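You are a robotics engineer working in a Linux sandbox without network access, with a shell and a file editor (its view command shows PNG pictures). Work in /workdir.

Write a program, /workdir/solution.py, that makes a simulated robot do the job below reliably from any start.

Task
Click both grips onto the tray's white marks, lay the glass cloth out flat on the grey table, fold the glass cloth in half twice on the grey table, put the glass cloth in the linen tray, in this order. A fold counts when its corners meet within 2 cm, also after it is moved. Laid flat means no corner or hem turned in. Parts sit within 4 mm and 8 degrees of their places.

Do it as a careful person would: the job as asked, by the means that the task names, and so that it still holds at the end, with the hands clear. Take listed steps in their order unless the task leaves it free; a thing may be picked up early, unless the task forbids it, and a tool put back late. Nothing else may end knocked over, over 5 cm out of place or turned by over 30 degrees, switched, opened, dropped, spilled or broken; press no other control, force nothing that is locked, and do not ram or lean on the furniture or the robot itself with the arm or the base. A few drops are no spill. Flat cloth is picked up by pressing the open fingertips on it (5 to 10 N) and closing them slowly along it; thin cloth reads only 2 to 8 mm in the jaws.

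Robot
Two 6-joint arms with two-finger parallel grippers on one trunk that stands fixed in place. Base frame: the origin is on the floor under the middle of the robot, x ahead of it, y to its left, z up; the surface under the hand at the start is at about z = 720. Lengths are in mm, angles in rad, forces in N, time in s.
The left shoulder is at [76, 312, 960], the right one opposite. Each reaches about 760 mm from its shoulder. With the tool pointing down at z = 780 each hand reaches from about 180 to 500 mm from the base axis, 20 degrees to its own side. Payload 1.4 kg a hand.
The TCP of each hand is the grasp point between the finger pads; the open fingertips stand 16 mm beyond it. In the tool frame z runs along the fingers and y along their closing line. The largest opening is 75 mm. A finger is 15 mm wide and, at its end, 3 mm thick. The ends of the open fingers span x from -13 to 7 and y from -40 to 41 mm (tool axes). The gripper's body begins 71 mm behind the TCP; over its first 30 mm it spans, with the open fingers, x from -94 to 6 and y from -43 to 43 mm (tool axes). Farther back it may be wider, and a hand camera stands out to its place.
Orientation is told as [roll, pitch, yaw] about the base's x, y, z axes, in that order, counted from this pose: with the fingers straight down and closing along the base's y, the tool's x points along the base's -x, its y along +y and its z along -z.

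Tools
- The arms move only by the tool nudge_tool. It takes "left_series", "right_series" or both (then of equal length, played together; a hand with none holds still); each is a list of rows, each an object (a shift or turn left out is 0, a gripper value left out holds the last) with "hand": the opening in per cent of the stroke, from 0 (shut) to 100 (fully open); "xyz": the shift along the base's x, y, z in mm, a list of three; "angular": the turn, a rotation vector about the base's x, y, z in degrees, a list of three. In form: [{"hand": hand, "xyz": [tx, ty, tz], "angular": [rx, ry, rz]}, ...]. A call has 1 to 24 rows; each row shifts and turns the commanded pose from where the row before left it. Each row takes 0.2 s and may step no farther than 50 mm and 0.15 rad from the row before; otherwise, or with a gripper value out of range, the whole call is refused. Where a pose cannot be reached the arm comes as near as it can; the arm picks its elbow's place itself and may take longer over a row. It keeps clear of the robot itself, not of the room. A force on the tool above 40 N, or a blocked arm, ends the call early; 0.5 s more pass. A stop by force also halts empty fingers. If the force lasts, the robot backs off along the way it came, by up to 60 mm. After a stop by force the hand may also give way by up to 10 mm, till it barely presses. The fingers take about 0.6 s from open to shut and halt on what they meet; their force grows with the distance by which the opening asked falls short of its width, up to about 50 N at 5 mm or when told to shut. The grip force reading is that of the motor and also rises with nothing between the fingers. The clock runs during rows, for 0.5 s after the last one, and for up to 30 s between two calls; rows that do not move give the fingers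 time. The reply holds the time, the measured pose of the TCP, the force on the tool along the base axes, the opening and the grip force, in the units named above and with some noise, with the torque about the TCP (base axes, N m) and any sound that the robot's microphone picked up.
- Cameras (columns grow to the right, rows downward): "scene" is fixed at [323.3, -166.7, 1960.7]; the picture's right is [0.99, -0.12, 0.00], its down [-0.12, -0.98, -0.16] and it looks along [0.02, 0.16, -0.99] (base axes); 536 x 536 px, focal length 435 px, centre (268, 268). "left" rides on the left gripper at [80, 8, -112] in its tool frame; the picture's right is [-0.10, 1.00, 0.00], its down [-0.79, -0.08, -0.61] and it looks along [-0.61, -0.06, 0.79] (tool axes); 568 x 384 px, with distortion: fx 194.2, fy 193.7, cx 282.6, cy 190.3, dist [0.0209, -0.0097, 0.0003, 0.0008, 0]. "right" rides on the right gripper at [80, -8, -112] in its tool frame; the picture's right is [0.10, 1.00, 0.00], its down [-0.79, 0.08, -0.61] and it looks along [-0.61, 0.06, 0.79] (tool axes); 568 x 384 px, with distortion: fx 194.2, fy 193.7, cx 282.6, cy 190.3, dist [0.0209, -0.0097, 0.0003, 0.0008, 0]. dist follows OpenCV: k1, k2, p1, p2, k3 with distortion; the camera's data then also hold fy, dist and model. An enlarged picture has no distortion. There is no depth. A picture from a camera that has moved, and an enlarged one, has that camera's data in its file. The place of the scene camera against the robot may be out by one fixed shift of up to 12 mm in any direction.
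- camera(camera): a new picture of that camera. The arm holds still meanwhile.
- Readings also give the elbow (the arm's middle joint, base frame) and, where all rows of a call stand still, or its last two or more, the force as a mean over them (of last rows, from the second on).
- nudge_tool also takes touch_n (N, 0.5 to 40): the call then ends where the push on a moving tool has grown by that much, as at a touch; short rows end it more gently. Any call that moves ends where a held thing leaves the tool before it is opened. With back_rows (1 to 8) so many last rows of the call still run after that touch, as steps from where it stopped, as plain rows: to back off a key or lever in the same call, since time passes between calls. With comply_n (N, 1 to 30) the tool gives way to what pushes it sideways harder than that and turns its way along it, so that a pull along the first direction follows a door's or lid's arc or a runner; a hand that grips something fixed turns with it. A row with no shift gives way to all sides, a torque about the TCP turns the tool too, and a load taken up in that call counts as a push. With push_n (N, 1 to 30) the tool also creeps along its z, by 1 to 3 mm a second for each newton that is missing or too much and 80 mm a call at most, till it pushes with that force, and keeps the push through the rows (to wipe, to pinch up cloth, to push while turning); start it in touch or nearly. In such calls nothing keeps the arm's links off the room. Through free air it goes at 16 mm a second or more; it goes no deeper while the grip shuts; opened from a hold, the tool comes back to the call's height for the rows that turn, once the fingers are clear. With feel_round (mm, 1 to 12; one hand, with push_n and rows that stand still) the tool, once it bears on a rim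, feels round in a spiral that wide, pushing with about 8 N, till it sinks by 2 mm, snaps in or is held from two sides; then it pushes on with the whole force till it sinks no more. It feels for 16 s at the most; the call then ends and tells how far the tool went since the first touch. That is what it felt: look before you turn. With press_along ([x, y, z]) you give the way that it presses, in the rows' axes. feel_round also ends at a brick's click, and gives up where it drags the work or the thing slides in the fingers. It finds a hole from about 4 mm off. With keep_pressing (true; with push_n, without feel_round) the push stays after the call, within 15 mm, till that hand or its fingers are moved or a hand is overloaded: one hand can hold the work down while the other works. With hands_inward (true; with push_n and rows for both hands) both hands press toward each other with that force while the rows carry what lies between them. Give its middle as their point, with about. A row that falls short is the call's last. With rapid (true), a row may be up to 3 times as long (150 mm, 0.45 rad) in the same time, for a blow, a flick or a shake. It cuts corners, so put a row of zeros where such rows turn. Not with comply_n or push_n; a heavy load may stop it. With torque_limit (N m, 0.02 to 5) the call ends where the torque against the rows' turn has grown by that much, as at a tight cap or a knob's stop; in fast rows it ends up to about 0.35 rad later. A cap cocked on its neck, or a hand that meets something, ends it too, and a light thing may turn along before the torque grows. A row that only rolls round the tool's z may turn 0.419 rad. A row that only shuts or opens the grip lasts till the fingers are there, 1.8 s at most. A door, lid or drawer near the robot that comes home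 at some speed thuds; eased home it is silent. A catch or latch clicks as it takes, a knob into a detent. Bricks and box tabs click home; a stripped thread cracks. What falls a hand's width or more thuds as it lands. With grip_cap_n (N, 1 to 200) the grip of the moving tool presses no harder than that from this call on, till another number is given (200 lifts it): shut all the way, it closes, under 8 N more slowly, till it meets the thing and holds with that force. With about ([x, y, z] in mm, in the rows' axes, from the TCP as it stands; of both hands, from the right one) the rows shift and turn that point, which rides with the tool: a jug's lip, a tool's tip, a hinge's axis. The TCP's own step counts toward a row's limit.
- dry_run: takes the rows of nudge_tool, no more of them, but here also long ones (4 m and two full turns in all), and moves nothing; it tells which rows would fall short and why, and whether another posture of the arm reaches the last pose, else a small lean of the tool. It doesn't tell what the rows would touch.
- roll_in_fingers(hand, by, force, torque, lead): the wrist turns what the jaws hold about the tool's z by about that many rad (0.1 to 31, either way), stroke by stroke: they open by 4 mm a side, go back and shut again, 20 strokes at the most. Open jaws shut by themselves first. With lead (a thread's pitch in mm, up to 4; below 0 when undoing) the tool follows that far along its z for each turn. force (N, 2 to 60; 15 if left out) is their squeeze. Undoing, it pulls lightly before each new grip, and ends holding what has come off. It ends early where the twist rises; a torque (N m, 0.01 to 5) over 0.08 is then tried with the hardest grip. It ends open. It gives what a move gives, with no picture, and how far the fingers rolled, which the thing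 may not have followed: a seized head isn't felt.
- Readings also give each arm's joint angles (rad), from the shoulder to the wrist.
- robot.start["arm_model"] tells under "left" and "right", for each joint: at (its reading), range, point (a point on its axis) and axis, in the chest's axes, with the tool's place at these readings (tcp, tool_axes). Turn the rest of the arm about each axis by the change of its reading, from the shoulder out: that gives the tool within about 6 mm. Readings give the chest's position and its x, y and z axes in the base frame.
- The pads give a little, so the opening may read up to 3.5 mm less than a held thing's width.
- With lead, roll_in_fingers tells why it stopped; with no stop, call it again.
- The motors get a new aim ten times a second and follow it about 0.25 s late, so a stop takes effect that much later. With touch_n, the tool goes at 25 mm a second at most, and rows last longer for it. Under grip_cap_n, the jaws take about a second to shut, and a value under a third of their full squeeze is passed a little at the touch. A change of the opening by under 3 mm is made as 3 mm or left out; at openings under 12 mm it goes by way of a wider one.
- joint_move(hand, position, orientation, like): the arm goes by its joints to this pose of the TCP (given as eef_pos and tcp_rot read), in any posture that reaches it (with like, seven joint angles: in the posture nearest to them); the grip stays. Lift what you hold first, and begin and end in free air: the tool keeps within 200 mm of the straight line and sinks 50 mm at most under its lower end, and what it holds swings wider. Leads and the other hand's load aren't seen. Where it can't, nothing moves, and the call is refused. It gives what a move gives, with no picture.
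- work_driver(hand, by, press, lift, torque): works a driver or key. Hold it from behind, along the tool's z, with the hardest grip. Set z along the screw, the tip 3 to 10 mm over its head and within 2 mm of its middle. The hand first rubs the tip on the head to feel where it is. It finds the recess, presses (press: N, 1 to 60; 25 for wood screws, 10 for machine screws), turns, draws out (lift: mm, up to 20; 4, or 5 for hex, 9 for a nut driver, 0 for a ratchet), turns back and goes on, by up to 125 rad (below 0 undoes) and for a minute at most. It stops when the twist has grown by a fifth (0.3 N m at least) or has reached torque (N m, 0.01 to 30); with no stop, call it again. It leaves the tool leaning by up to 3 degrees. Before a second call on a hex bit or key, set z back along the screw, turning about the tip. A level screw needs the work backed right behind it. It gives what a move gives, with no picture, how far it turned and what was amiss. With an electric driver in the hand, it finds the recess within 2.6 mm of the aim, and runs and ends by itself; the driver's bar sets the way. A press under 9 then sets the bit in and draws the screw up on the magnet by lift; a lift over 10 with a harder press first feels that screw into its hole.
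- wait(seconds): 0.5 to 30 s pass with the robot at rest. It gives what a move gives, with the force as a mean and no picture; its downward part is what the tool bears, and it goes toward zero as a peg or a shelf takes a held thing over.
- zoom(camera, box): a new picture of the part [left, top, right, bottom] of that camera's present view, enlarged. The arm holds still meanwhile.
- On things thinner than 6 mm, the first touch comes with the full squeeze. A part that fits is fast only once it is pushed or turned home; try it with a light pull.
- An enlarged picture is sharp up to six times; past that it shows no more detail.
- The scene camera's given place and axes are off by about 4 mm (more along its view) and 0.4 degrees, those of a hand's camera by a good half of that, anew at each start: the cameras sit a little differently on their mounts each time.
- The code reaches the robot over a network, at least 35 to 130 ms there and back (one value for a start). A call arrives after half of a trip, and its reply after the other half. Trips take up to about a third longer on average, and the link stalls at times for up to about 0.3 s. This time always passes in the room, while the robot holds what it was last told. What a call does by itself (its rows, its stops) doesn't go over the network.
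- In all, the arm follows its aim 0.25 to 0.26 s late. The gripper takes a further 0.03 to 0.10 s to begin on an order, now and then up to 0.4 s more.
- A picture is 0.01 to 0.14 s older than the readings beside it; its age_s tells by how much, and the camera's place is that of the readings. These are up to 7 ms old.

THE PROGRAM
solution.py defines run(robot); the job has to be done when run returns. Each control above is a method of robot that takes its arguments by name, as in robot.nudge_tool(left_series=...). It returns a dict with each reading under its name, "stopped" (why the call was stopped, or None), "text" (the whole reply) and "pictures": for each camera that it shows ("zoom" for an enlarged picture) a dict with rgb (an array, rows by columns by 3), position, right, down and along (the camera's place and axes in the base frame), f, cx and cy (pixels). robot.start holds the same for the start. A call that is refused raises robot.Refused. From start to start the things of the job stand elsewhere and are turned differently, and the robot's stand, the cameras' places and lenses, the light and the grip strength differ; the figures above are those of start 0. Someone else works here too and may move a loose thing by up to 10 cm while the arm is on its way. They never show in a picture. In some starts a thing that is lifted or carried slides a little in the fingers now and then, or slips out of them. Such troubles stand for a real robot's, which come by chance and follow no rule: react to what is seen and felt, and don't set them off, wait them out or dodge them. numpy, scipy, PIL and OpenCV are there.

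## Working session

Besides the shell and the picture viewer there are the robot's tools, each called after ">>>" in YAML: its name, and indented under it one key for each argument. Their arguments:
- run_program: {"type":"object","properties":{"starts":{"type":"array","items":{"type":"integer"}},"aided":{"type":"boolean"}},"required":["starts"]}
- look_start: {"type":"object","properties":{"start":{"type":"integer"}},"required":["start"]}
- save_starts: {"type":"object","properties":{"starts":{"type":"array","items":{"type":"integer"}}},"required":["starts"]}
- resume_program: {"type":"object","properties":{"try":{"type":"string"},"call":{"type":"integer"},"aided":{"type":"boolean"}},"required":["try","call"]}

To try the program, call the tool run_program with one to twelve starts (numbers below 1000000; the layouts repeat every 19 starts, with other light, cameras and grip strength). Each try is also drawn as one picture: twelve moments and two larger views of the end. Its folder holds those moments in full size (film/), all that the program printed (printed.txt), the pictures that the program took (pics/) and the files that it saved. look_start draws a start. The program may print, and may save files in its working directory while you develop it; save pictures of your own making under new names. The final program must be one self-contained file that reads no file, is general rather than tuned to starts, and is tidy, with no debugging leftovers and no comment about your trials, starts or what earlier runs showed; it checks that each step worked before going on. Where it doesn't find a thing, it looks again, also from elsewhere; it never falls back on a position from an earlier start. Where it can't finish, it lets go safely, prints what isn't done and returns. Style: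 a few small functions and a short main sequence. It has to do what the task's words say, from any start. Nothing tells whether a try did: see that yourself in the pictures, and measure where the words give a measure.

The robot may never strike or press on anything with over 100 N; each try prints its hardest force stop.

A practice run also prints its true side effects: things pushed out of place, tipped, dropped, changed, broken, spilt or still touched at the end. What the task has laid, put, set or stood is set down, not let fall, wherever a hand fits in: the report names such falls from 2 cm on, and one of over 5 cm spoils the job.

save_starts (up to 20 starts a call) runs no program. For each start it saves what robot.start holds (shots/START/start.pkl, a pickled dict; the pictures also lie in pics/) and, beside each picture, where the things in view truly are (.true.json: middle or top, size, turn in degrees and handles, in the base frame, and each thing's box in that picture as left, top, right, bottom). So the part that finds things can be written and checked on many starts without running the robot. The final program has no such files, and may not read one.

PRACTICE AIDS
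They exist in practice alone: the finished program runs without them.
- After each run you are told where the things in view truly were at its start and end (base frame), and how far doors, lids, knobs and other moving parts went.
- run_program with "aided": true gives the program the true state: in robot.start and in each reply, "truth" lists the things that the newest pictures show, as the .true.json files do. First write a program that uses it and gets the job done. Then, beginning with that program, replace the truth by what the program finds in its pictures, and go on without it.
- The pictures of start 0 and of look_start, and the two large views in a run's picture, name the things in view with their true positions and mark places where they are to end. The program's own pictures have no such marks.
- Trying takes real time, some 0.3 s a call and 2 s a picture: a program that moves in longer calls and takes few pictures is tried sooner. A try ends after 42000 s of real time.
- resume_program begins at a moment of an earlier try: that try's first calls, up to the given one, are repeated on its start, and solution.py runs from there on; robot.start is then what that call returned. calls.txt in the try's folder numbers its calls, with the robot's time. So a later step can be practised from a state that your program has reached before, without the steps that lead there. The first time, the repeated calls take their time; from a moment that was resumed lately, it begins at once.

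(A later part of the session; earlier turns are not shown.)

```bash
cd /workdir; cat src/0_dev.py src/1_core.py
```

```text
# DEV-BEGIN
import pickle, time, builtins
LOG = open("log.txt", "a", buffering=1) if __name__ != "__main__" else None
def print(*a, **k):
    builtins.print(*a, **k, file=LOG)
def notes(reply):
    extra = [l for l in reply["text"].split("\n") if not l.startswith(("t:", "left_", "right_", "chest", "left joints allow", "right joints allow", "stops so far"))]
    if extra: print("   note:", reply["t"], [e[:150] for e in extra])

COUNT = [0]
def save(name, image):
    COUNT[0] += 1
    cv2.imwrite(f"d{COUNT[0]:03d}_{name}.png", np.clip(image[:, :, ::-1], 0, 255).astype(np.uint8))

def show_fit(rig, hand, view, points, change, after, fitted, seen, before):
    e = rig.error(hand, rig.joints(hand)); sd = np.sqrt(np.diag(after))
    print(f"   locate#{COUNT[0] + 1}", hand, "chg", change[:3], np.degrees(change[3:]), "err", e[:3], np.degrees(e[3:]), "sd", sd[:3], np.degrees(sd[3:]), "fit", fitted, "/", seen, "chi", round(change @ np.linalg.solve(before, change), 1))
    im = view.image.copy()
    for q in view.pixels(points)[::3]:
        if 0 <= q[0] < im.shape[1] - 1 and 0 <= q[1] < im.shape[0] - 1: im[int(q[1] + 0.5), int(q[0] + 0.5)] = (255, 0, 0)
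    save("loc_" + hand, im)

def show(rig, tag, hands=HANDS):
    for h in hands:
        print(f"{tag} t={rig.now['t']} {h}", rig.pose(h).pos, "lag", rig.read(h).pos - rig.aim[h].pos, np.degrees(turn_between(rig.aim[h].rot, rig.read(h).rot)), "F", np.array(rig.now[h + "_contact_force"]), "w", rig.width(h))

def true_things(rig, name):
    return [x for x in (getattr(rig, "truth", None) or []) if x["name"] == name]

def true_corners(rig):
    for t in true_things(rig, "glass cloth"):
        c = np.array(t["own_corners"])
        print("   TRUE cloth", c.astype(int).tolist(), t["lies_open"], t["top_z"], "01,12,23,30,02,13:", np.array([norm(c[i] - c[j]) for i, j in ((0, 1), (1, 2), (2, 3), (3, 0), (0, 2), (1, 3))]), {k: v for k, v in t.items() if k not in ("name", "centre", "corners", "own_corners", "top_z", "lies_open")})
        return c

def dump(rig):
    print("STATE", rig.now["t"], repr(dict(state=rig.calibration.state.round(5).tolist())))

def true_grips(rig, tag=""):
    trays = [t for t in true_things(rig, "linen tray") if "centre" in t]
    for g in true_things(rig, "tray grip"):
        if trays and (not tag or g["centre"][2] > 740):
            t = trays[0]; d = np.array(g["centre"]) - t["centre"]
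            print("   TRUE grip", tag, "in tray", np.array([d @ heading(t["yaw"] + 90), d @ heading(t["yaw"] + 180)]), g["foot_top_z"], "yaw", wrap(g["yaw"] - t["yaw"], 180), "tilt", g["tilt"], "tray", t["centre"][:2], t["yaw"] + 90)
# DEV-END

# DEV-BEGIN
def restore(rig, state):
    rig.calibration.state = np.array(state); rig.calibration.spread *= 0.15
S17 = [-3e-05, -0.00263, 0.00853, -0.06736, -0.00308, 0.07092, -0.0169, 0.00509, -0.02083, -0.02843, 0.01307, 0.01047, -3.3957, -8.29311, -0.1647]
# DEV-END
# DEV-BEGIN
def peek(rig, hand="left"):
    v = rig.glance(hand); c = true_things(rig, "glass cloth")
    print("   peek", np.array(c[0]["own_corners"]).astype(int).tolist() if c else None)
    save("peek", v.image)
# DEV-END
"""Click two grips onto a tray, spread a glass cloth, fold it twice and lay it in the tray.

All places are in the frame of the scene camera's picture. The hand cameras are matched against what
that picture shows, and a running estimate of the arms' joint errors turns such places into commands.
"""
import copy
from collections import namedtuple
from contextlib import suppress
from itertools import product

import cv2
import numpy as np
from scipy import ndimage
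from scipy.spatial import cKDTree
from scipy.spatial.transform import Rotation

np.set_printoptions(precision=1, suppress=True, linewidth=170)  # DEV
HANDS = ("left", "right")
UP = np.array([0.0, 0.0, 1.0])
TOOL_DOWN = np.diag([-1.0, 1.0, -1.0])
TABLE = 720.0
TIP = 16.5  # from the TCP down to where the fingertips touch
STROKE = 75.0
TRUNK = 238.0  # how far ahead an upright wrist has to stay to clear the robot
JOINT_STIFFNESS = np.array([70.0, 70.0, 70.0, 8.7, 8.7, 8.7])  # N m per rad

Pose = namedtuple("Pose", "pos rot")
norm = np.linalg.norm


class Trouble(Exception):
    """A step did not go as planned."""


# ---------------------------------------------------------------- geometry

def unit(vector):
    return np.asarray(vector, float) / (norm(vector) + 1e-12)


def turn(rotation_vector):
    return cv2.Rodrigues(np.asarray(rotation_vector, float))[0]


def turn_between(start, end):
    return Rotation.from_matrix(end @ start.T).as_rotvec()


def heading(degrees):
    return np.array([np.cos(np.radians(degrees)), np.sin(np.radians(degrees)), 0.0])


def bearing(vector):
    return np.degrees(np.arctan2(vector[1], vector[0]))


def wrap(degrees, period=360.0):
    return (degrees + period / 2) % period - period / 2


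def at(place, z):
    return np.array([place[0], place[1], z], float)


def raised(pose, height):
    return Pose(pose.pos + height * UP, pose.rot)


def facing(degrees, lean=0.0):
    """The tool with its camera behind it and its fingers leaning toward a bearing; it closes across that."""
    return turn(np.radians(degrees) * UP) @ turn([0.0, -np.radians(lean), 0.0]) @ TOOL_DOWN


# ---------------------------------------------------------------- the robot

class Arm:
    """Kinematics of one arm."""

    def __init__(self, model, chest):
        self.real = [i for i, axis in enumerate(model["axis"]) if norm(axis) > 0.5]
        self.home = np.array(model["at"])[self.real]
        self.low, self.high = np.array(model["range"])[self.real].T
        self.points = np.array(model["point"])[self.real] + chest
        self.axes = np.array([unit(model["axis"][i]) for i in self.real])
        self.tool = Pose(np.array(model["tcp"]) + chest, np.array(model["tool_axes"]).T)

    def forward(self, joints):
        """The tool's pose, and its shift and turn per rad of each joint."""
        rot, shift, points, axes = np.eye(3), np.zeros(3), [], []
        for axis, point, angle in zip(self.axes, self.points, joints - self.home):
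            points.append(rot @ point + shift)
            axes.append(rot @ axis)
            step = turn(axis * angle)
            shift, rot = shift + rot @ (point - step @ point), rot @ step
        pose = Pose(rot @ self.tool.pos + shift, rot @ self.tool.rot)
        return pose, np.vstack([np.cross(axes, pose.pos - np.array(points)).T, np.array(axes).T])

    def solve(self, pose, margin=0.0):
        """The joint angles that come nearest to a pose, and whether they reach it."""
        low, high = self.low + margin * np.array([1, 1, 5, 1, 1, 1]), self.high - margin
        scale = np.repeat([1.0, 200.0], 3)
        joints = self.home.copy()
        for _ in range(25):
            now, slopes = self.forward(joints)
            miss, slopes = scale * np.r_[pose.pos - now.pos, turn_between(now.rot, pose.rot)], scale[:, None] * slopes
            if norm(miss) < 0.3:
                return joints, True
            step = np.linalg.solve(slopes.T @ slopes + 30 * np.eye(6), slopes.T @ miss)
            joints = np.clip(joints + step * min(1.0, 0.5 / np.abs(step).max()), low, high)
        return joints, False


class Calibration:
    """A Kalman filter for both arms' joint errors and the scene camera's shift."""

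    FIRST = np.radians([0.7, 0.7, 1.0, 2.5, 2.0, 2.5])
    DRIFT = np.radians([0.25, 0.25, 0.35, 0.9, 0.6, 0.6])

    def __init__(self):
        self.state = np.zeros(15)
        self.spread = np.diag(np.r_[self.FIRST, self.FIRST, 9.0, 9.0, 1.5] ** 2)
        self.posture = {}

    @staticmethod
    def effect(hand, slopes):
        blocks = [slopes * (hand == other) for other in HANDS]
        return np.hstack(blocks + [np.eye(6, 3)])

    def error(self, hand, slopes):
        return self.effect(hand, slopes) @ self.state

    def doubt(self, hand, joints, slopes):
        """The covariance of the error at a new posture."""
        share = min(1.0, 0.1 + norm(joints - self.posture.get(hand, joints)))
        self.posture[hand] = joints
        own = np.arange(6) + 6 * HANDS.index(hand)
        self.spread[own, own] += share * self.DRIFT ** 2
        effect = self.effect(hand, slopes)
        return effect @ self.spread @ effect.T

    def learn(self, hand, slopes, change, before, after):
        gain = self.spread @ self.effect(hand, slopes).T @ np.linalg.inv(before)
        self.state += gain @ change
        self.spread -= gain @ (before - after) @ gain.T


class Rig:
    """The robot with its commanded poses, its latest readings and its calibration."""

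    def __init__(self, robot):
        self.robot, self.now = robot, robot.start
        if "left_eef_pos" not in self.now:  # DEV
            self.now = robot.wait(seconds=0.5)  # DEV
        if "scene" not in robot.start["pictures"]:  # DEV
            robot.start["pictures"]["scene"] = robot.camera(camera="scene")["pictures"]["scene"]  # DEV
        self.scene = View(robot.start["pictures"]["scene"])
        self.arms = {h: Arm(robot.start["arm_model"][h], np.array(self.now["chest position"])) for h in HANDS}
        self.aim = {h: self.read(h) for h in HANDS}
        self.trim = {h: np.zeros(6) for h in HANDS}  # what the joints' sag and friction take from a command just now
        self.jolted = set()  # hands whose command is not known well since a stop
        self.clicks = 0
        self.calibration = Calibration()

    def read(self, hand):
        rot = Rotation.from_euler("xyz", self.now[hand + "_tcp_rot"]).as_matrix() @ TOOL_DOWN
        return Pose(np.array(self.now[hand + "_eef_pos"]), rot)

    def joints(self, hand):
        return np.array(self.now[hand + "_joint angles"])[self.arms[hand].real]

    def width(self, hand):
        return self.now[hand + "_grip_width"]

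    def error(self, hand, joints):
        return self.calibration.error(hand, self.arms[hand].forward(joints)[1])

    def pose(self, hand):
        """Where the tool truly is, as far as is known."""
        read, error = self.read(hand), self.error(hand, self.joints(hand))
        return Pose(read.pos + error[:3], turn(error[3:]) @ read.rot)

    def command(self, hand, pose, load=(0.0, 0.0, 0.0)):
        """The command that brings the tool truly to a pose, also where a load (N) acts on its fingertips."""
        arm = self.arms[hand]
        slopes = arm.forward(arm.solve(pose)[0])[1]
        torques = slopes.T @ np.r_[load, np.cross(-TIP * UP, load)] / 1000
        change = self.trim[hand] - self.calibration.error(hand, slopes) - slopes @ (torques / JOINT_STIFFNESS)
        return Pose(pose.pos + change[:3], turn(change[3:]) @ pose.rot)

    def reaches(self, hand, pose, load=(0.0, 0.0, 0.0)):
        goal = self.command(hand, pose, load)
        overhang = 42 * max(0.0, -goal.rot[0, 0]) + 105 * min(goal.rot[0, 2], 0.55)
        return goal.pos[0] - overhang > TRUNK and self.arms[hand].solve(goal, 0.08)[1]

    def play(self, rows, **options):
        """Send rows; a stop, a slip or a row that falls short is trouble."""
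        for first in range(0, len(next(iter(rows.values()))), 24):
            self.now = self.robot.nudge_tool(**{h + "_series": r[first:first + 24] for h, r in rows.items()}, **options)
            notes(self.now)  # DEV
            self.clicks += any(line.startswith("heard") and ("snap" in line or "click" in line) for line in self.now["text"].splitlines())
            if self.now["stopped"] or "out of reach" in self.now["text"]:
                self.aim.update({h: self.read(h) for h in rows})
                self.jolted.update(rows)
                raise Trouble(self.now["stopped"] or "a place is out of reach")

    def steer(self, paths, step=30.0, openings=(), **options):
        """Play paths of commanded poses, at most step mm a row, with an opening of the jaws for each pose if given."""
        rows = {h: [] for h in paths}
        for index, goals in enumerate(zip(*paths.values())):
            legs = {h: (goal.pos - self.aim[h].pos, turn_between(self.aim[h].rot, goal.rot)) for h, goal in zip(paths, goals)}
            count = int(max(max(norm(shift) / step, norm(spin) / min(0.14, 0.006 * step)) for shift, spin in legs.values())) + 1
            jaws = {"hand": 100 * openings[index] / STROKE} if len(openings) else {}
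            for hand, (shift, spin) in legs.items():
                rows[hand] += [{"xyz": (shift / count).tolist(), "angular": np.degrees(spin / count).tolist(), **jaws}] * count
            self.aim.update(zip(paths, goals))
        self.play(rows, **options)

    def move(self, paths, step=30.0, load=(0.0, 0.0, 0.0), **options):
        """Move hands together through true poses: one pose or a list of them for each."""
        paths = {h: [path] if isinstance(path, Pose) else path for h, path in paths.items()}
        self.steer({h: [self.command(h, pose, load) for pose in path] for h, path in paths.items()}, step, **options)

    def travel(self, goals):
        """Move hands through free air the way that their joints turn, rising or sinking evenly."""
        paths = {}
        for hand, goal in goals.items():
            arm, start = self.arms[hand], self.pose(hand)
            self.trim[hand] = np.zeros(6)
            if hand in self.jolted:
                self.jolted.remove(hand)
                self.aim[hand] = self.read(hand)
            first, last = arm.solve(start)[0], arm.solve(goal)[0]
            between = {share: arm.forward(first + share * (last - first))[0] for share in (0.25, 0.5, 0.75)}
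            paths[hand] = [Pose(at(pose.pos, start.pos[2] + share * (goal.pos - start.pos)[2]), pose.rot) for share, pose in between.items()] + [goal]
        self.move(paths, step=48)

    def settle(self, goals, within=1.0, tries=4):
        """Go to poses in free air and work off what the soft joints fall short of them."""
        self.move(goals, step=15)
        for _ in range(tries):
            misses = {h: np.r_[goal.pos - self.pose(h).pos, turn_between(self.pose(h).rot, goal.rot)] for h, goal in goals.items()}
            if all(norm(miss[:3]) < within and norm(miss[3:]) < 0.009 * within for miss in misses.values()):
                return
            for hand, miss in misses.items():
                self.trim[hand] += 0.9 * miss
            self.move(goals)

    def press(self, goals, force):
        """Bear down on what the tools rest on at these poses, without skidding."""
        self.move(goals, step=7, load=force * UP)

    def rests_at(self, hand, goal):
        """Correct the calibration by a tool whose fingertips both rest at a goal's height and slope; gives by how much it was off."""
        joints, pose = self.joints(hand), self.pose(hand)
        slopes = self.arms[hand].forward(joints)[1]
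        before = self.calibration.doubt(hand, joints, slopes)
        felt = np.array([np.r_[UP, 0, 0, 0], np.r_[0, 0, 0, np.cross(pose.rot[:, 1], UP)]])
        miss = np.array([goal.pos[2] - pose.pos[2], goal.rot[2, 1] - pose.rot[2, 1]])
        gain = before @ felt.T @ np.linalg.inv(felt @ before @ felt.T + np.diag([0.4, 0.002]) ** 2)
        self.calibration.learn(hand, slopes, gain @ miss, before, before - gain @ felt @ before)
        return miss

    def unload(self, hands):
        """Take the push off the tools, so that they cannot spring forward."""
        with suppress(Trouble):
            self.steer({h: [raised(self.read(h), 2)] for h in hands}, step=20)

    def jaws(self, hands, *openings, **options):
        self.play({h: [{"hand": 100 * mm / STROKE} for mm in openings] for h in hands}, **options)

    def look(self, centre, half):
        """An enlarged scene picture of a square on the table."""
        corners = self.scene.pixels([at(centre, TABLE) + 1.2 * half * heading(angle) for angle in range(0, 360, 30)])
        size = self.scene.image.shape[0]
        span = int(min(np.ptp(corners, axis=0).max(), size))
        left, top = np.clip(corners.mean(0) - span / 2, 0, size - span).astype(int).tolist()
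        reply = self.robot.zoom(camera="scene", box=[left, top, left + span, top + span])
        self.truth = reply.get("truth")  # DEV
        return View(reply["pictures"]["zoom"])

    def glance(self, hand):
        """A picture of a hand's camera, placed where that camera truly is."""
        reply = self.robot.camera(camera=hand)
        self.truth = reply.get("truth")  # DEV
        return View(reply["pictures"][hand]).moved(self.read(hand).pos, self.error(hand, self.joints(hand)))

    def locate(self, hand, outline, colour, blur=1.0):
        """Correct the calibration by matching a hand's picture to a known outline; gives the corrected picture."""
        view, pose, joints = self.glance(hand), self.pose(hand), self.joints(hand)
        places, normals = borders(colour(view.image))
        clear = clear_of_fingers(view, pose, self.width(hand), places)
        slopes = self.arms[hand].forward(joints)[1]
        before = self.calibration.doubt(hand, joints, slopes)
        points, tangents = outline(view)
        change, after, fitted = align(places[clear], normals[clear], lambda change: drawn(view.moved(pose.pos, change), points, tangents), before, blur)
        show_fit(self, hand, view.moved(pose.pos, change), points, change, after, fitted, clear.sum(), before)  # DEV
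        if fitted < 60 or change @ np.linalg.solve(before, change) > 45:
            raise Trouble("the hand camera does not see things where they were")
        self.calibration.learn(hand, slopes, change, before, after)
        return view.moved(pose.pos, change)



PARKED = {"left": Pose(np.array([170.0, 520.0, 960.0]), facing(30)), "right": Pose(np.array([130.0, -80.0, 1010.0]), facing(75, 25))}


def park(rig, hands=HANDS):
    """Take hands up and out of the scene camera's way."""
    poses = {h: rig.pose(h) for h in hands}
    with suppress(Trouble):
        rig.move({h: Pose(at(pose.pos, max(pose.pos[2], 830)), pose.rot) for h, pose in poses.items()}, step=40)
    rig.travel({h: PARKED[h] for h in hands})


def let_go(rig, hands):
    """Open hands where they are, and park them."""
    opening = max(40, *(rig.width(h) for h in hands))
    for _ in range(4):
        rig.unload(hands)
        with suppress(Trouble):
            rig.jaws(hands, opening)
        if min(rig.width(h) for h in hands) > opening - 5:
            break
    park(rig, hands)
```

```bash
cd /workdir; cat src/2_vision.py src/4_see.py
```

```text
# ---------------------------------------------------------------- pictures

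class View:
    """A picture, freed of distortion and colour cast, with its camera."""

    def __init__(self, picture):
        self.centre = np.array(picture["position"], float)
        self.axes = np.array([picture["right"], picture["down"], picture["along"]], float).T
        self.focal = np.array([picture["f"], picture.get("fy", picture["f"])])
        self.middle = np.array([picture["cx"], picture["cy"]]) - 0.5
        rgb = picture["rgb"]
        if "dist" in picture:
            lens = np.array([[self.focal[0], 0, self.middle[0]], [0, self.focal[1], self.middle[1]], [0, 0, 1]])
            rgb = cv2.undistort(rgb, lens, np.array(picture["dist"], float))
        image = cv2.GaussianBlur(rgb.astype(np.float32), (0, 0), 0.7)
        some = image.reshape(-1, 3)[::5]
        grey = some[(np.ptp(some, axis=1) < 0.22 * some.max(1)) & (some.max(1) > 70)]
        cast = np.median(grey / grey.mean(1, keepdims=True), axis=0) if len(grey) > 200 else np.ones(3)
        self.image = (image / cast).astype(np.float32)
        self.scored = {None: self.image}

    def moved(self, pivot, change):
        """The same picture with its camera shifted, and turned about a pivot."""
        view, spin = copy.copy(self), turn(change[3:])
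        view.centre, view.axes = pivot + change[:3] + spin @ (self.centre - pivot), spin @ self.axes
        return view

    def pixels(self, points):
        local = (np.asarray(points, float) - self.centre) @ self.axes
        return local[..., :2] / np.maximum(local[..., 2:], 1.0) * self.focal + self.middle

    def sample(self, points, score=None):
        """The picture's colours, or a score of them, at a two-dimensional array of points."""
        where = self.pixels(points).astype(np.float32)
        if score not in self.scored:
            self.scored[score] = score(self.image)
        return cv2.remap(self.scored[score], where[..., 0], where[..., 1], cv2.INTER_LINEAR)


def grid(centre, half, degrees=0.0, step=1.0):
    """Level points round a centre, out to half[0] along a bearing and half[1] across it."""
    along, across = (np.arange(-reach, reach + step / 2, step) for reach in np.broadcast_to(half, 2))
    return centre + along[:, None, None] * heading(degrees) + across[None, :, None] * heading(degrees + 90)


def greenness(image):
    return (image[..., 1] - image[..., 0]) / (image[..., 1] + image[..., 0] + 20) - 0.09


def lightness(image):
    return image.mean(-1)


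def saturation(image):
    return (image[..., 1] - image[..., 2]) / (image[..., 1] + image[..., 2] + 20)


def yellow_hue(image):
    red, green, blue = np.moveaxis(image, -1, 0)
    return np.minimum(saturation(image) - 0.07, (0.4 * (green - blue) - np.abs(red - 1.08 * green)) / (green + 20))


def tray_colour(image):
    colours = image[yellow_hue(image) > 0]
    if len(colours) < 500:
        raise Trouble("the tray is not in sight")
    return np.median(colours[colours[:, 1] > 0.75 * np.percentile(colours[:, 1], 95)], axis=0)


def yellowness(image):
    _, green, blue = tray_colour(image)
    return np.minimum(2 * yellow_hue(image), 0.4 * ((image[..., 1] - image[..., 2]) / (green - blue) - 0.4))


def darkness(image):
    return np.minimum(0.58 - image[..., 1] / tray_colour(image)[1], 0.32 - saturation(image))


def biggest(mask):
    labels, count = ndimage.label(mask)
    return labels == 1 + np.argmax(np.bincount(labels.ravel())[1:]) if count else mask


def borders(score):
    """Where a score changes sign: places as (column, row), and unit normals that point uphill."""
    inside = score > 0
    rows, cols = np.nonzero(inside & ~ndimage.binary_erosion(inside, border_value=1))
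    slopes = np.gradient(cv2.GaussianBlur(np.tanh(12 * score), (0, 0), 1.5))
    normals = np.c_[slopes[1][rows, cols], slopes[0][rows, cols]]
    normals /= norm(normals, axis=1, keepdims=True) + 1e-9
    return np.c_[cols, rows] - 0.45 * normals, normals


def clear_of_fingers(view, pose, width, places):
    """Which places of a hand's picture are neither at its margin nor at the gripper."""
    tip = view.pixels(pose.pos + TIP * pose.rot[:, 2])
    across, below = (places - tip).T
    inside = (places > 5).all(1) & (places < np.array(view.image.shape[1::-1]) - 6).all(1)
    return inside & ((below < -8) | (np.abs(across) > 0.72 * width + 20 + 1.05 * below))


def drawn(view, points, tangents):
    """An anticlockwise outline as a view shows it: places and inward normals."""
    places = view.pixels(points)
    along = view.pixels(points + tangents) - places
    return places, np.c_[along[:, 1], -along[:, 0]] / (norm(along, axis=1, keepdims=True) + 1e-9)


def align(places, normals, draw, prior, blur=1.0):
    """Fit draw(change) -> (places, normals) to seen borders: the change, its covariance, the number that fit."""
    root = np.linalg.cholesky(prior)
    guess = np.zeros(len(root))
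    for gate in (40, 28, 20, 14, 10, 7, 5, 4, 3, 2.5, 2, 2):
        model, front = draw(root @ guess)
        weight = 2.0 * gate + 4
        far, near = cKDTree(np.c_[model, weight * front]).query(np.c_[places, weight * normals])
        miss = ((places - model[near]) * front[near]).sum(1)
        trust = (far < 1.5 * gate + 4) / (1 + (2.5 * miss / gate) ** 2) ** 2 / (blur * (1.0 + gate)) ** 2
        slopes = np.array([((draw(root @ guess + 0.01 * way)[0] - model)[near] * front[near]).sum(1) * 100 for way in root.T])
        certainty = (slopes * trust) @ slopes.T + np.eye(len(root))
        guess += np.linalg.solve(certainty, (slopes * trust) @ miss - guess)
    return root @ guess, root @ np.linalg.solve(certainty, root.T), int(((np.abs(miss) < 1.5) & (far < 7)).sum())



# ---------------------------------------------------------------- seeing the cloth

CLOTH_LEVEL = TABLE + 2
LONG, SHORT = 492.0, 338.0
STRIPE, PERIOD = 14.0, 84.5  # white stripes run along the long side, the first one on its very edge

Corner = namedtuple("Corner", "score place inward hand hemmed")
Corner.__doc__ = "A corner that lies open. Looking inward along its short edge, it is on the side of that hand."


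def side_of(hand):
    return 1 if hand == "left" else -1


def box_means(image, step):
    """A function that gives, for each cell, the mean over a box at given distances (mm) from it."""
    pad = int(100 / step)
    sums = cv2.integral(np.pad(image.astype(np.float32), pad, mode="edge"))

    def mean(rows, cols):
        (top, bottom), (left, right) = (sorted(round(mm / step) + pad for mm in span) for span in (rows, cols))
        part = lambda row, col: sums[row:row + image.shape[0], col:col + image.shape[1]]
        return (part(bottom, right) - part(top, right) - part(bottom, left) + part(top, left)) / ((bottom - top) * (right - left))

    return mean


def find_corners(view, centre, half, bearings, step=2.0, by_stripe=0.5):
    """Corners of the cloth: a square green patch with bare table beyond it, told apart by the nearest stripe."""
    found = []
    for inward in bearings:
        points = grid(at(centre, CLOTH_LEVEL), half, inward, step)
        green, light = box_means(view.sample(points, greenness) > 0, step), box_means(view.sample(points, lightness) + 1, step)
        for hand in HANDS:
            way = -side_of(hand) * np.array([1, 1])
            square = (green((0, 12), way * (0, 44)) + green((0, 16), way * (0, 10)) - 1 - green((-10, 0), way * (0, 44))
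                      - 2 * green((-26, -10), way * (-10, 44)) - green((-10, 16), way * (-10, 0)))
            bare = np.maximum(light((-26, -18), way * (2, 42)), light((-12, -2), way * (-12, -4)))
            hem = light((-10, -4), way * (2, 42)) / bare - 1
            stripe = green((20, 58), way * (2, 30)) - green((72, 82), way * (2, 30))
            for hemmed, score in ((True, square - 5 * np.maximum(0.09 - hem, 0)), (False, square - by_stripe * (1 - stripe) - 5 * np.maximum(hem - 0.05, 0))):
                for cell in np.argwhere((score > 0.6) & (score == ndimage.maximum_filter(score, 9))):
                    place = points[tuple(cell)] - step / 2 * (heading(inward) + heading(inward + 90)) - hemmed * STRIPE * heading(inward)
                    found.append(Corner(score[tuple(cell)], place, wrap(inward), hand, hemmed))
    best = []
    for corner in sorted(found, key=lambda corner: -corner.score):
        if all(norm(corner.place - other.place) > 30 for other in best):
            best.append(corner)
    return best


class Cloth:
    """The cloth as the scene camera shows it."""

    def __init__(self, rig, centre=(480, -20), half=(330, 540)):
        points = grid(at(centre, CLOTH_LEVEL), half, step=3)
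        green = rig.look(centre, max(half)).sample(points, greenness) > 0
        green = biggest(ndimage.binary_dilation(ndimage.binary_opening(green), iterations=4)) & green
        if green.sum() < 500:
            raise Trouble("the cloth is not in sight")
        low, high = points[green].min(0), points[green].max(0)
        self.middle, self.half = (low + high) / 2, (high - low)[:2] / 2 + 45
        self.view = rig.look(self.middle, self.half.max())
        self.points = grid(self.middle, self.half)
        self.green = self.view.sample(self.points, greenness)
        self.mask = self.silhouette()
        save("cloth", (self.view.sample(self.points) * np.where(self.mask & ~ndimage.binary_erosion(self.mask), 0, 1)[..., None])[::-1, ::-1]); true_corners(rig)  # DEV

    def silhouette(self):
        """Green, and what is next to it and lighter than the table."""
        green = biggest(ndimage.binary_dilation(self.green > 0, iterations=10)) & (self.green > 0)
        gap, colours = ndimage.distance_transform_edt(~green), self.view.sample(self.points)
        light = lightness(colours)
        table = (gap > 22) & (np.ptp(colours, axis=2) < 0.15 * light) & (light > 0.6 * np.median(light[gap > 22]))
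        ground = ndimage.gaussian_filter(light * table, 20) / (ndimage.gaussian_filter(table * 1.0, 20) + 1e-6)
        mask = ndimage.binary_closing(green | (gap < 18) & (light > 1.07 * ground), iterations=3)
        return biggest(ndimage.binary_opening(ndimage.binary_fill_holes(mask), iterations=2))

    def outline(self, view):
        """The borders of the green, for a cloth that lies level."""
        places, normals = borders(self.green)
        points = self.points[0, 0] + np.c_[places[:, ::-1], np.zeros(len(places))]
        return points, np.c_[normals[:, 0], -normals[:, 1], np.zeros(len(places))]

    def corners(self):
        found = find_corners(self.view, self.middle, norm(self.half), range(0, 360, 6))
        print("   corners", [(round(float(k.score), 2), k.place[:2].astype(int).tolist(), int(k.inward), k.hand, k.hemmed) for k in found])  # DEV
        return found

    def flat_corners(self):
        """The near and the far corner on each hand's side, if the cloth lies flat and square to the robot."""
        corners = self.corners()
        near, far = corner_pair(corners, 0), corner_pair(corners, 180)
        if near and far:
            ring = np.array([near["left"].place, near["right"].place, far["left"].place, far["right"].place])
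            sides, diagonals = norm(ring - np.roll(ring, -1, 0), axis=1), norm(ring[:2] - ring[2:], axis=1)
            area = (self.green > 0).sum() / (LONG * (SHORT - 4 * STRIPE))
            print("   flat?", sides, diagonals, round(area, 3))  # DEV
            if np.abs(sides - [LONG, SHORT] * 2).max() < 22 and np.ptp(diagonals) < 35 and area > 0.93:
                return {"left": ring[[0, 3]], "right": ring[[1, 2]]}

    def middle_line(self, near, far):
        """The ends of the line that halves the stripes, judged where these lie smoothest."""
        points = grid((near + far) / 2, (SHORT / 2, LONG / 2 + 25), bearing(far - near))
        green = ndimage.binary_opening(self.view.sample(points, greenness) > 0, iterations=2)
        first, last = green.argmax(1), green.shape[1] - 1 - green[:, ::-1].argmax(1)
        rows = np.nonzero(green.sum(1) > 0.9 * LONG)[0]
        lengths = (last - first)[rows]
        fit = np.polyfit(rows, (first + last)[rows] / 2, 1, w=1 / (1 + ((np.percentile(lengths, 80) - lengths) / 4) ** 2))
        print("   lengths", lengths[::25], "middles", ((first + last)[rows] / 2 - np.polyval(fit, rows))[::25], np.polyval(fit, [0, SHORT]) - (green.shape[1] - 1) / 2)  # DEV
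        across = heading(bearing(far - near) + 90)
        return [end + (np.polyval(fit, row) - (green.shape[1] - 1) / 2) * across for end, row in ((near, 0), (far, SHORT))]

    def box(self):
        """The middle, the sides (long one first) and the bearing of the smallest rectangle round the green."""
        centre, size, angle = cv2.minAreaRect(self.points[ndimage.binary_opening(self.green > 0, iterations=2)][:, :2].astype(np.float32))
        return at(centre, CLOTH_LEVEL), sorted(size)[::-1], wrap(angle + 90 * (size[0] < size[1]), 180)


def corner_pair(corners, degrees):
    """The corners of a long edge for both hands, where the cloth lies beyond that edge toward a bearing."""
    turned = [corner for corner in corners if abs(wrap(corner.inward - degrees)) < 50]
    for first in turned:
        for second in turned:
            apart = (first.place - second.place) @ heading(degrees + 90) * side_of(first.hand)
            if first.score > 0.8 and first.hand != second.hand and first.hemmed == second.hemmed and apart > 150:
                return {first.hand: first, second.hand: second}
```

```bash
cd /workdir; cat src/5_cloth.py src/6_main.py
```

```text
# ---------------------------------------------------------------- taking hold of the cloth

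TOUCH = TABLE + TIP  # the TCP's height when the fingertips stand on the table
PINCH = 34.0  # the opening with which a corner's pinch begins
INSET = (23.0, 11.0)  # from a corner to its pinch: along the long edge, and inward
NEAR_EDGE = 315.0  # where the spread cloth is to begin, clear of the trunk


def sight_tray(rig, tray):
    """Learn both arms' errors from the tray, in postures like those for the cloth."""
    for hand in HANDS:
        for across, z, degrees, lean in ((-190, 880, 40, 25), (-170, 830, 15, 30)):
            place = tray.point(-110, across, z)
            rig.travel({hand: holding(rig, hand, np.r_[max(place[0], 335), place[1:]], facing(degrees, lean))})
            rig.locate(hand, tray.outline, yellowness)
        park(rig, [hand])


def leaning(rig, hand, place, degrees, leans=(20, 27, 34, 41, 47, 10, 0, -10)):
    """The tool at a place with the first lean that reaches it."""
    for lean in leans:
        pose = Pose(place, facing(degrees, lean))
        if rig.reaches(hand, pose) and rig.reaches(hand, pose, 12 * UP) and rig.reaches(hand, raised(pose, 90)):
            return pose
    raise Trouble("a place on the cloth is out of reach")


def tilted(rot, way, degrees):
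    """A tool's orientation with the wrist tipped along a level way."""
    return turn(np.radians(degrees) * np.cross(UP, way)) @ rot


def holding(rig, hand, place, rot, way=heading(180)):
    """The pose at a place, tilted along a way or leant as little as the reach needs."""
    for tilt, lean in sorted(product(range(-42, 46, 7), range(-25, 46, 5)), key=lambda change: 2 * change[0] ** 2 + change[1] ** 2):
        pose = Pose(place, tilted(rot, way, tilt) @ turn([0.0, -np.radians(lean), 0.0]))
        if rig.reaches(hand, pose):
            if tilt or lean: print("      holding", hand, place, tilt, lean)  # DEV
            return pose
    raise Trouble("a place for the cloth is out of reach")


def through(*stages):
    return {h: [stage[h] for stage in stages] for h in stages[0]}


def gather(rig, goals, force):
    """Shut the pressing fingers slowly."""
    for _ in range(6):
        with suppress(Trouble):  # a call may end as the cloth shifts under the fingers
            rig.press(goals, force)
            return rig.jaws(list(goals), *np.arange(max(rig.width(h) for h in goals) - 7, 11.5, -7), 0)
    raise Trouble("the fingers would not shut")


def pinch(rig, goals, layers=1, force=10):
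    """Press the open fingertips on the cloth, gather it between them and lift it a little."""
    rig.settle({h: raised(goal, 9) for h, goal in goals.items()}, within=1.1)
    rig.move({h: raised(goal, 1) for h, goal in goals.items()}, step=8)
    before = {h: rig.pose(h) for h in goals}  # DEV
    gather(rig, goals, force)
    for h in goals: print("   pinch", h, "off", before[h].pos - goals[h].pos, rig.pose(h).pos - goals[h].pos, "tilt", np.degrees([before[h].rot[2, 1], rig.pose(h).rot[2, 1]]), "F", rig.now[h + "_contact_force"][2], "w", rig.width(h))  # DEV
    rig.move({h: [goal, raised(goal, 25)] for h, goal in goals.items()}, step=15)
    print("   widths", [rig.width(h) for h in goals])  # DEV
    if min(rig.width(h) for h in goals) < 1.9 * layers - 1.1:
        raise Trouble("a pinch did not take")


def approach(rig, cloth, goals, opening):
    """Come over a cloth that lies level, and match the hands' pictures to it."""
    rig.jaws(list(goals), opening)
    rig.travel({h: holding(rig, h, goal.pos + 120 * UP, goal.rot) for h, goal in goals.items()})
    for hand in goals:
        rig.locate(hand, cloth.outline, greenness)
    rig.move({h: raised(goal, 50) for h, goal in goals.items()})
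    for hand in goals:
        rig.locate(hand, cloth.outline, greenness)


def corner_pose(rig, hand, corner):
    place = corner.place - side_of(corner.hand) * INSET[0] * heading(corner.inward + 90) + INSET[1] * heading(corner.inward)
    return leaning(rig, hand, at(place, TOUCH), corner.inward)


def pinch_corners(rig, corners):
    """Pinch a corner with each of the given hands, after a close look at it."""
    rig.jaws(list(corners), PINCH)
    above = {h: corner_pose(rig, h, corner) for h, corner in corners.items()}
    rig.travel({h: raised(pose, 90) for h, pose in above.items()})
    rig.move({h: raised(pose, 60) for h, pose in above.items()})
    goals = {}
    for hand, corner in corners.items():
        view = rig.glance(hand)
        seen = find_corners(view, corner.place, 90, corner.inward + np.arange(-12, 13, 3), step=1.0)
        print("   close", hand, [(round(float(k.score), 2), (k.place - corner.place)[:2].round(1).tolist(), int(k.inward), k.hand, k.hemmed) for k in seen]); save("close", view.image)  # DEV
        seen = [other for other in seen if other[3:] == corner[3:] and norm(other.place - corner.place) < 30]
        if not seen:
            raise Trouble("the corner is no longer there")
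        goals[hand] = corner_pose(rig, hand, seen[0])
    pinch(rig, goals)


def release(rig, goals, outward, pleat=21.0, sweep=0.0):
    """Open the fingers just over the table while they move outward, so that the pinched pleat falls flat."""
    rig.move({h: raised(goal, 5) for h, goal in goals.items()}, step=10)
    rows = {h: [{"hand": 100 * 2 * pleat * share / STROKE, "xyz": (pleat / 3 * outward[h]).tolist()} for share in (1 / 3, 2 / 3, 1)] + [{}] for h in goals}
    rig.aim.update({h: Pose(rig.aim[h].pos + pleat * outward[h], rig.aim[h].rot) for h in goals})
    rig.play(rows)
    rig.move({h: [holding(rig, h, goal.pos + (pleat + sweep) * outward[h] + height * UP, goal.rot) for height in (6, 55)] for h, goal in goals.items()}, step=15)
    park(rig, list(goals))


# ---------------------------------------------------------------- spreading

def draw_out(rig, hand, corner, target):
    """Draw a corner low over the table to another place."""
    pinch_corners(rig, {hand: corner})
    end = leaning(rig, hand, at(target, TOUCH), 0)
    rig.move({hand: raised(end, 12)}, step=20)
    release(rig, {hand: end}, {hand: side_of(corner.hand) * heading(90)})


def tighten(rig, stage, span, most):
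    """Draw the hands apart till the cloth holds them back; gives the span that keeps it just taut."""
    for span in np.arange(span + 12, most, 12):
        rig.move(stage(span), step=10)
        reached = (rig.pose("left").pos - rig.pose("right").pos)[1]
        if span - reached > 14:
            break
    print("   span", span, round(reached, 1))  # DEV
    return reached + 5


def hang_and_lay(rig, corners, middle):
    """Lift the cloth by two corners till it hangs free, and draw it down over the table."""
    pinch_corners(rig, corners)

    def both(x, z, lean, span):
        return {h: Pose(np.array([x, middle + side_of(h) * span / 2, z]), facing(0, lean)) for h in HANDS}

    high, end, span = TOUCH + SHORT, NEAR_EDGE + INSET[1], LONG - 2 * INSET[0] - PINCH - 30
    far = next(x for x in range(int(end + SHORT + 60), 400, -10) if all(rig.reaches(h, pose) for h, pose in both(x + 8, high, 82, span).items()))
    rig.move(through(both(430, TOUCH + 170, 45, span - 20), both(540, high, 68, span), both(far, high, 82, span)), step=25)
    span = tighten(rig, lambda span: both(far, high, 82, span), span, LONG - 20)
    rig.move(through(both(end + 40, TOUCH + 25, 28, span), both(end, TOUCH + 8, 15, span)), step=20)
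    release(rig, both(end, TOUCH, 15, span), {h: side_of(h) * heading(90) for h in HANDS})


def spread_further(rig, cloth, middle):
    """Take one step toward a flat cloth."""
    corners = corner_pair(cloth.corners(), 0)
    if not corners:
        raise Trouble("no two corners lie open")
    left = corners["left"]
    if norm(left.place - corners["right"].place) < 300:
        target = left.place + 130 * heading(left.inward + 135)
        draw_out(rig, "right", left, (max(target[0], 350), target[1]))
    else:
        hang_and_lay(rig, corners, middle)


# ---------------------------------------------------------------- folding

def line_pose(rig, hand, end, inward, degrees):
    """The pinch at one end of a line, as near to that end as the arm gets."""
    for inset in (14, 22, 30, 38):
        with suppress(Trouble):
            return leaning(rig, hand, at(end + inset * inward, TOUCH), degrees)
    raise Trouble("the cloth's middle is out of reach")


def first_fold(rig, cloth, flat, tray_edge):
    """Lift the line across the stripes till both halves hang together, and draw them down to the left.

    The hands stand one behind the other, so the near one pinches first and leans aside."""
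    near, far = cloth.middle_line(*(flat["left"] + flat["right"]) / 2)
    line, way, opening = bearing(far - near), heading(90), 60.0
    left, right = line_pose(rig, "left", near, heading(line), line), line_pose(rig, "right", far, -heading(line), line)
    rig.travel({"right": Pose(np.array([540.0, far[1] - 215, 870.0]), facing(0, 25))})
    approach(rig, cloth, {"left": left}, opening)
    pinch(rig, {"left": left})
    rig.move({"left": holding(rig, "left", left.pos + 12 * UP, tilted(facing(line, 14), way, 35), way)}, step=15)
    approach(rig, cloth, {"right": right}, opening)
    pinch(rig, {"right": right})
    rots, span = {"left": facing(0, 14), "right": turn(np.radians(-line) * UP) @ right.rot}, norm(left.pos - right.pos) + 4

    def both(centre, height):
        share = min(height / 245, 1.0)
        tilts = {"left": 15 + 37 * share, "right": -26 * share}
        return {h: holding(rig, h, at(centre - side_of(h) * span / 2 * heading(0), TOUCH + height), tilted(rots[h], way, tilts[h]), way) for h in HANDS}

    end = np.array([455.0, np.clip(tray_edge - 60, 0, 60), 0.0])
    rig.move(through(both((left.pos + right.pos) / 2, 140), both(end - 200 * way, 260), both(end - 320 * way, 245)), step=20)
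    peek(rig)  # DEV
    rig.move(through(*(both(end - back * way, height) for back, height in ((270, 202), (210, 190), (130, 115), (22, 22), (0, 9)))), step=15)
    peek(rig)  # DEV
    release(rig, both(end, 3), dict.fromkeys(HANDS, way), 28)


def sweep_pose(rig, hand, place, inward, roll, leans):
    """The tool astride an edge, with its outer finger lower so that it runs along the table under all layers."""
    goal = leaning(rig, hand, at(place, TOUCH + 1), inward - 90 * side_of(hand), leans)
    return Pose(goal.pos, tilted(goal.rot, -heading(inward), roll))


def far_corner(rig, hand, near, guess):
    """The strip's far corner on a hand's side, as that hand's camera shows it."""
    view = rig.glance(hand)
    seen = [corner for corner in find_corners(view, guess, 130, near.inward + 180 + np.arange(-18, 19, 3), step=1.0) if corner.hand != hand]
    print("   far", hand, [(round(float(k.score), 2), k.place[:2].round(1).tolist(), int(k.inward), k.hand, k.hemmed) for k in seen]); save("peek", view.image)  # DEV
    if not seen:
        raise Trouble("the strip's far corner is not in sight")
    return seen[0].place + (seen[0].hemmed - (not near.hemmed)) * STRIPE * heading(seen[0].inward)


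def second_fold(rig, cloth):
    """Sweep up both layers at the strip's near corners, lay them on the far ones and pat their hem down."""
    near = corner_pair(cloth.corners(), 0)
    if not near:
        raise Trouble("the strip's corners are not in sight")
    inset = {"left": -25.0, "right": 20.0}

    def along_edge(ends):
        line = bearing(ends["left"] - ends["right"]) - 90
        return line, {h: at(ends[h], TOUCH) + inset[h] * heading(line + 90) for h in HANDS}

    def both(forward, height, taut=0.0):
        return {h: holding(rig, h, places[h] + forward * heading(line) + taut * side_of(h) * heading(line + 90) + height * UP, facing(line - 90 * side_of(h), 20)) for h in HANDS}

    line, places = along_edge({h: corner.place for h, corner in near.items()})
    goals = {h: sweep_pose(rig, h, places[h] + 19 * heading(line), line, 3, (20, 27, 10)) for h in HANDS}
    approach(rig, cloth, goals, 52)
    pinch(rig, goals, layers=2)
    rig.move(through(both(9, 60, 2), both(4, 195, 2), both(4, 125, 2), both(44, 115, 2)), step=15)
    line, places = along_edge({h: far_corner(rig, h, near[h], at(places[h] + 180 * heading(line), CLOTH_LEVEL)) for h in HANDS})
    rig.move(through(both(-94, 85), both(-66, 45)), step=15)
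    rig.settle(both(-54, 14), within=2, tries=2)
    peek(rig, "right")  # DEV
    rig.jaws(HANDS, 14, 30, 30)
    rig.move(through(both(0, 12), both(0, 35)), step=10)
    peek(rig, "right")  # DEV
    rig.jaws(HANDS, 0)
    rig.move(through(both(-18, 35), both(-16, 20), both(-9, 8)), step=10)
    rig.press(both(-7, 3), 5)
    rig.move(through(both(-7, 8), both(-7, 60)), step=10)
    park(rig)


# ---------------------------------------------------------------- putting it away

def swivel(rig, cloth, target):
    """Turn the folded cloth under the right hand's open fingertips, till its loose corners are toward the robot."""
    centre, _, line = cloth.box()
    line = wrap(line - 45, 180) + 45
    path = [leaning(rig, "right", at(centre, TOUCH + 4) + share * at(target - centre[:2], 0), (1 - share) * line, (0, 10, 20)) for share in np.linspace(0, 1, 5)]
    approach(rig, cloth, {"right": path[0]}, 72)
    rig.settle({"right": raised(path[0], 11)}, within=1.5)
    rig.press({"right": path[0]}, 5)
    rig.move({"right": path[1:]}, step=12, load=5 * UP)
    rig.unload(["right"])
    rig.move({"right": raised(rig.pose("right"), 40)}, step=15)
    park(rig, ["right"])


def stow(rig, cloth, tray):
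    """Sweep up all four layers at their loose end, let them hang, and draw them down into the tray."""
    centre, size, line = cloth.box()
    way = heading(line)
    goal = sweep_pose(rig, "left", centre - (size[0] / 2 - 29) * way + 12 * heading(line - 90), line, 4.5, (0, 10, 20))
    rig.travel({"right": Pose(np.array([340.0, -335.0, 1020.0]), facing(0, 28))})
    approach(rig, cloth, {"left": goal}, STROKE)
    pinch(rig, {"left": goal}, layers=4, force=13)
    peek(rig)  # DEV

    def carried(place, degrees, tilt):
        return holding(rig, "left", place, tilted(turn(np.radians(degrees - line) * UP) @ goal.rot, -heading(degrees), tilt))

    def over(along, height, tilt):
        return carried(tray.point(along, -8, FLOOR + TIP + height), tray.yaw, tilt)

    rig.move({"left": [carried(goal.pos + 35 * way + 100 * UP, line, 5), carried(goal.pos + 130 * way + 265 * UP, line, 15), over(60, 270, 15), over(125, 255, 15)]}, step=20)
    peek(rig)  # DEV
    rig.move({"left": [over(120, 200, 15), over(82, 170, 10), over(-48, 30, 0), over(-78, 10, -4)]}, step=15)
    peek(rig)  # DEV
    release(rig, {"left": over(-78, 3, -4)}, {"left": -heading(tray.yaw)}, 28)


# ---------------------------------------------------------------- the job

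def fold_and_stow(rig):
    """Look at the cloth and take the step that its shape calls for, till it lies folded in the tray."""
    sight_tray(rig, find_tray(rig))
    folds = 0
    for _ in range(9):
        try:
            tray, cloth = find_tray(rig), Cloth(rig)
            dump(rig)  # DEV
            centre, size, line = cloth.box()
            print("   box", centre, np.array(size), round(line, 1), "folds", folds)  # DEV
            if folds == 2 and np.abs(np.array(size) - (250, 152)).max() < 25:
                if tray.level_under(centre) == FLOOR:
                    return
                if abs(line) > 20:
                    swivel(rig, cloth, np.array([430.0, min(tray.right_edge() - 110, -15)]))
                else:
                    stow(rig, cloth, tray)
            elif folds and np.abs(np.array(size) - (318, 250)).max() < 25:
                folds = 2
                second_fold(rig, cloth)
            elif flat := cloth.flat_corners():
                folds = 1
                first_fold(rig, cloth, flat, tray.right_edge())
            else:
                if folds: raise SystemError  # DEV
                folds = 0
                spread_further(rig, cloth, min(-100, tray.right_edge() - 283))
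        except Trouble as trouble:
            print(f"Looking again: {trouble}.")
            let_go(rig, HANDS)
        except SystemError: break  # DEV
    raise Trouble("the cloth is not folded in the tray")


def run(robot):
    rig = Rig(robot)
    try:
        park(rig)
        fit_grips(rig)
        fold_and_stow(rig)
    except Trouble as trouble:
        builtins.print("FAILED", trouble)  # DEV
        let_go(rig, HANDS)
```

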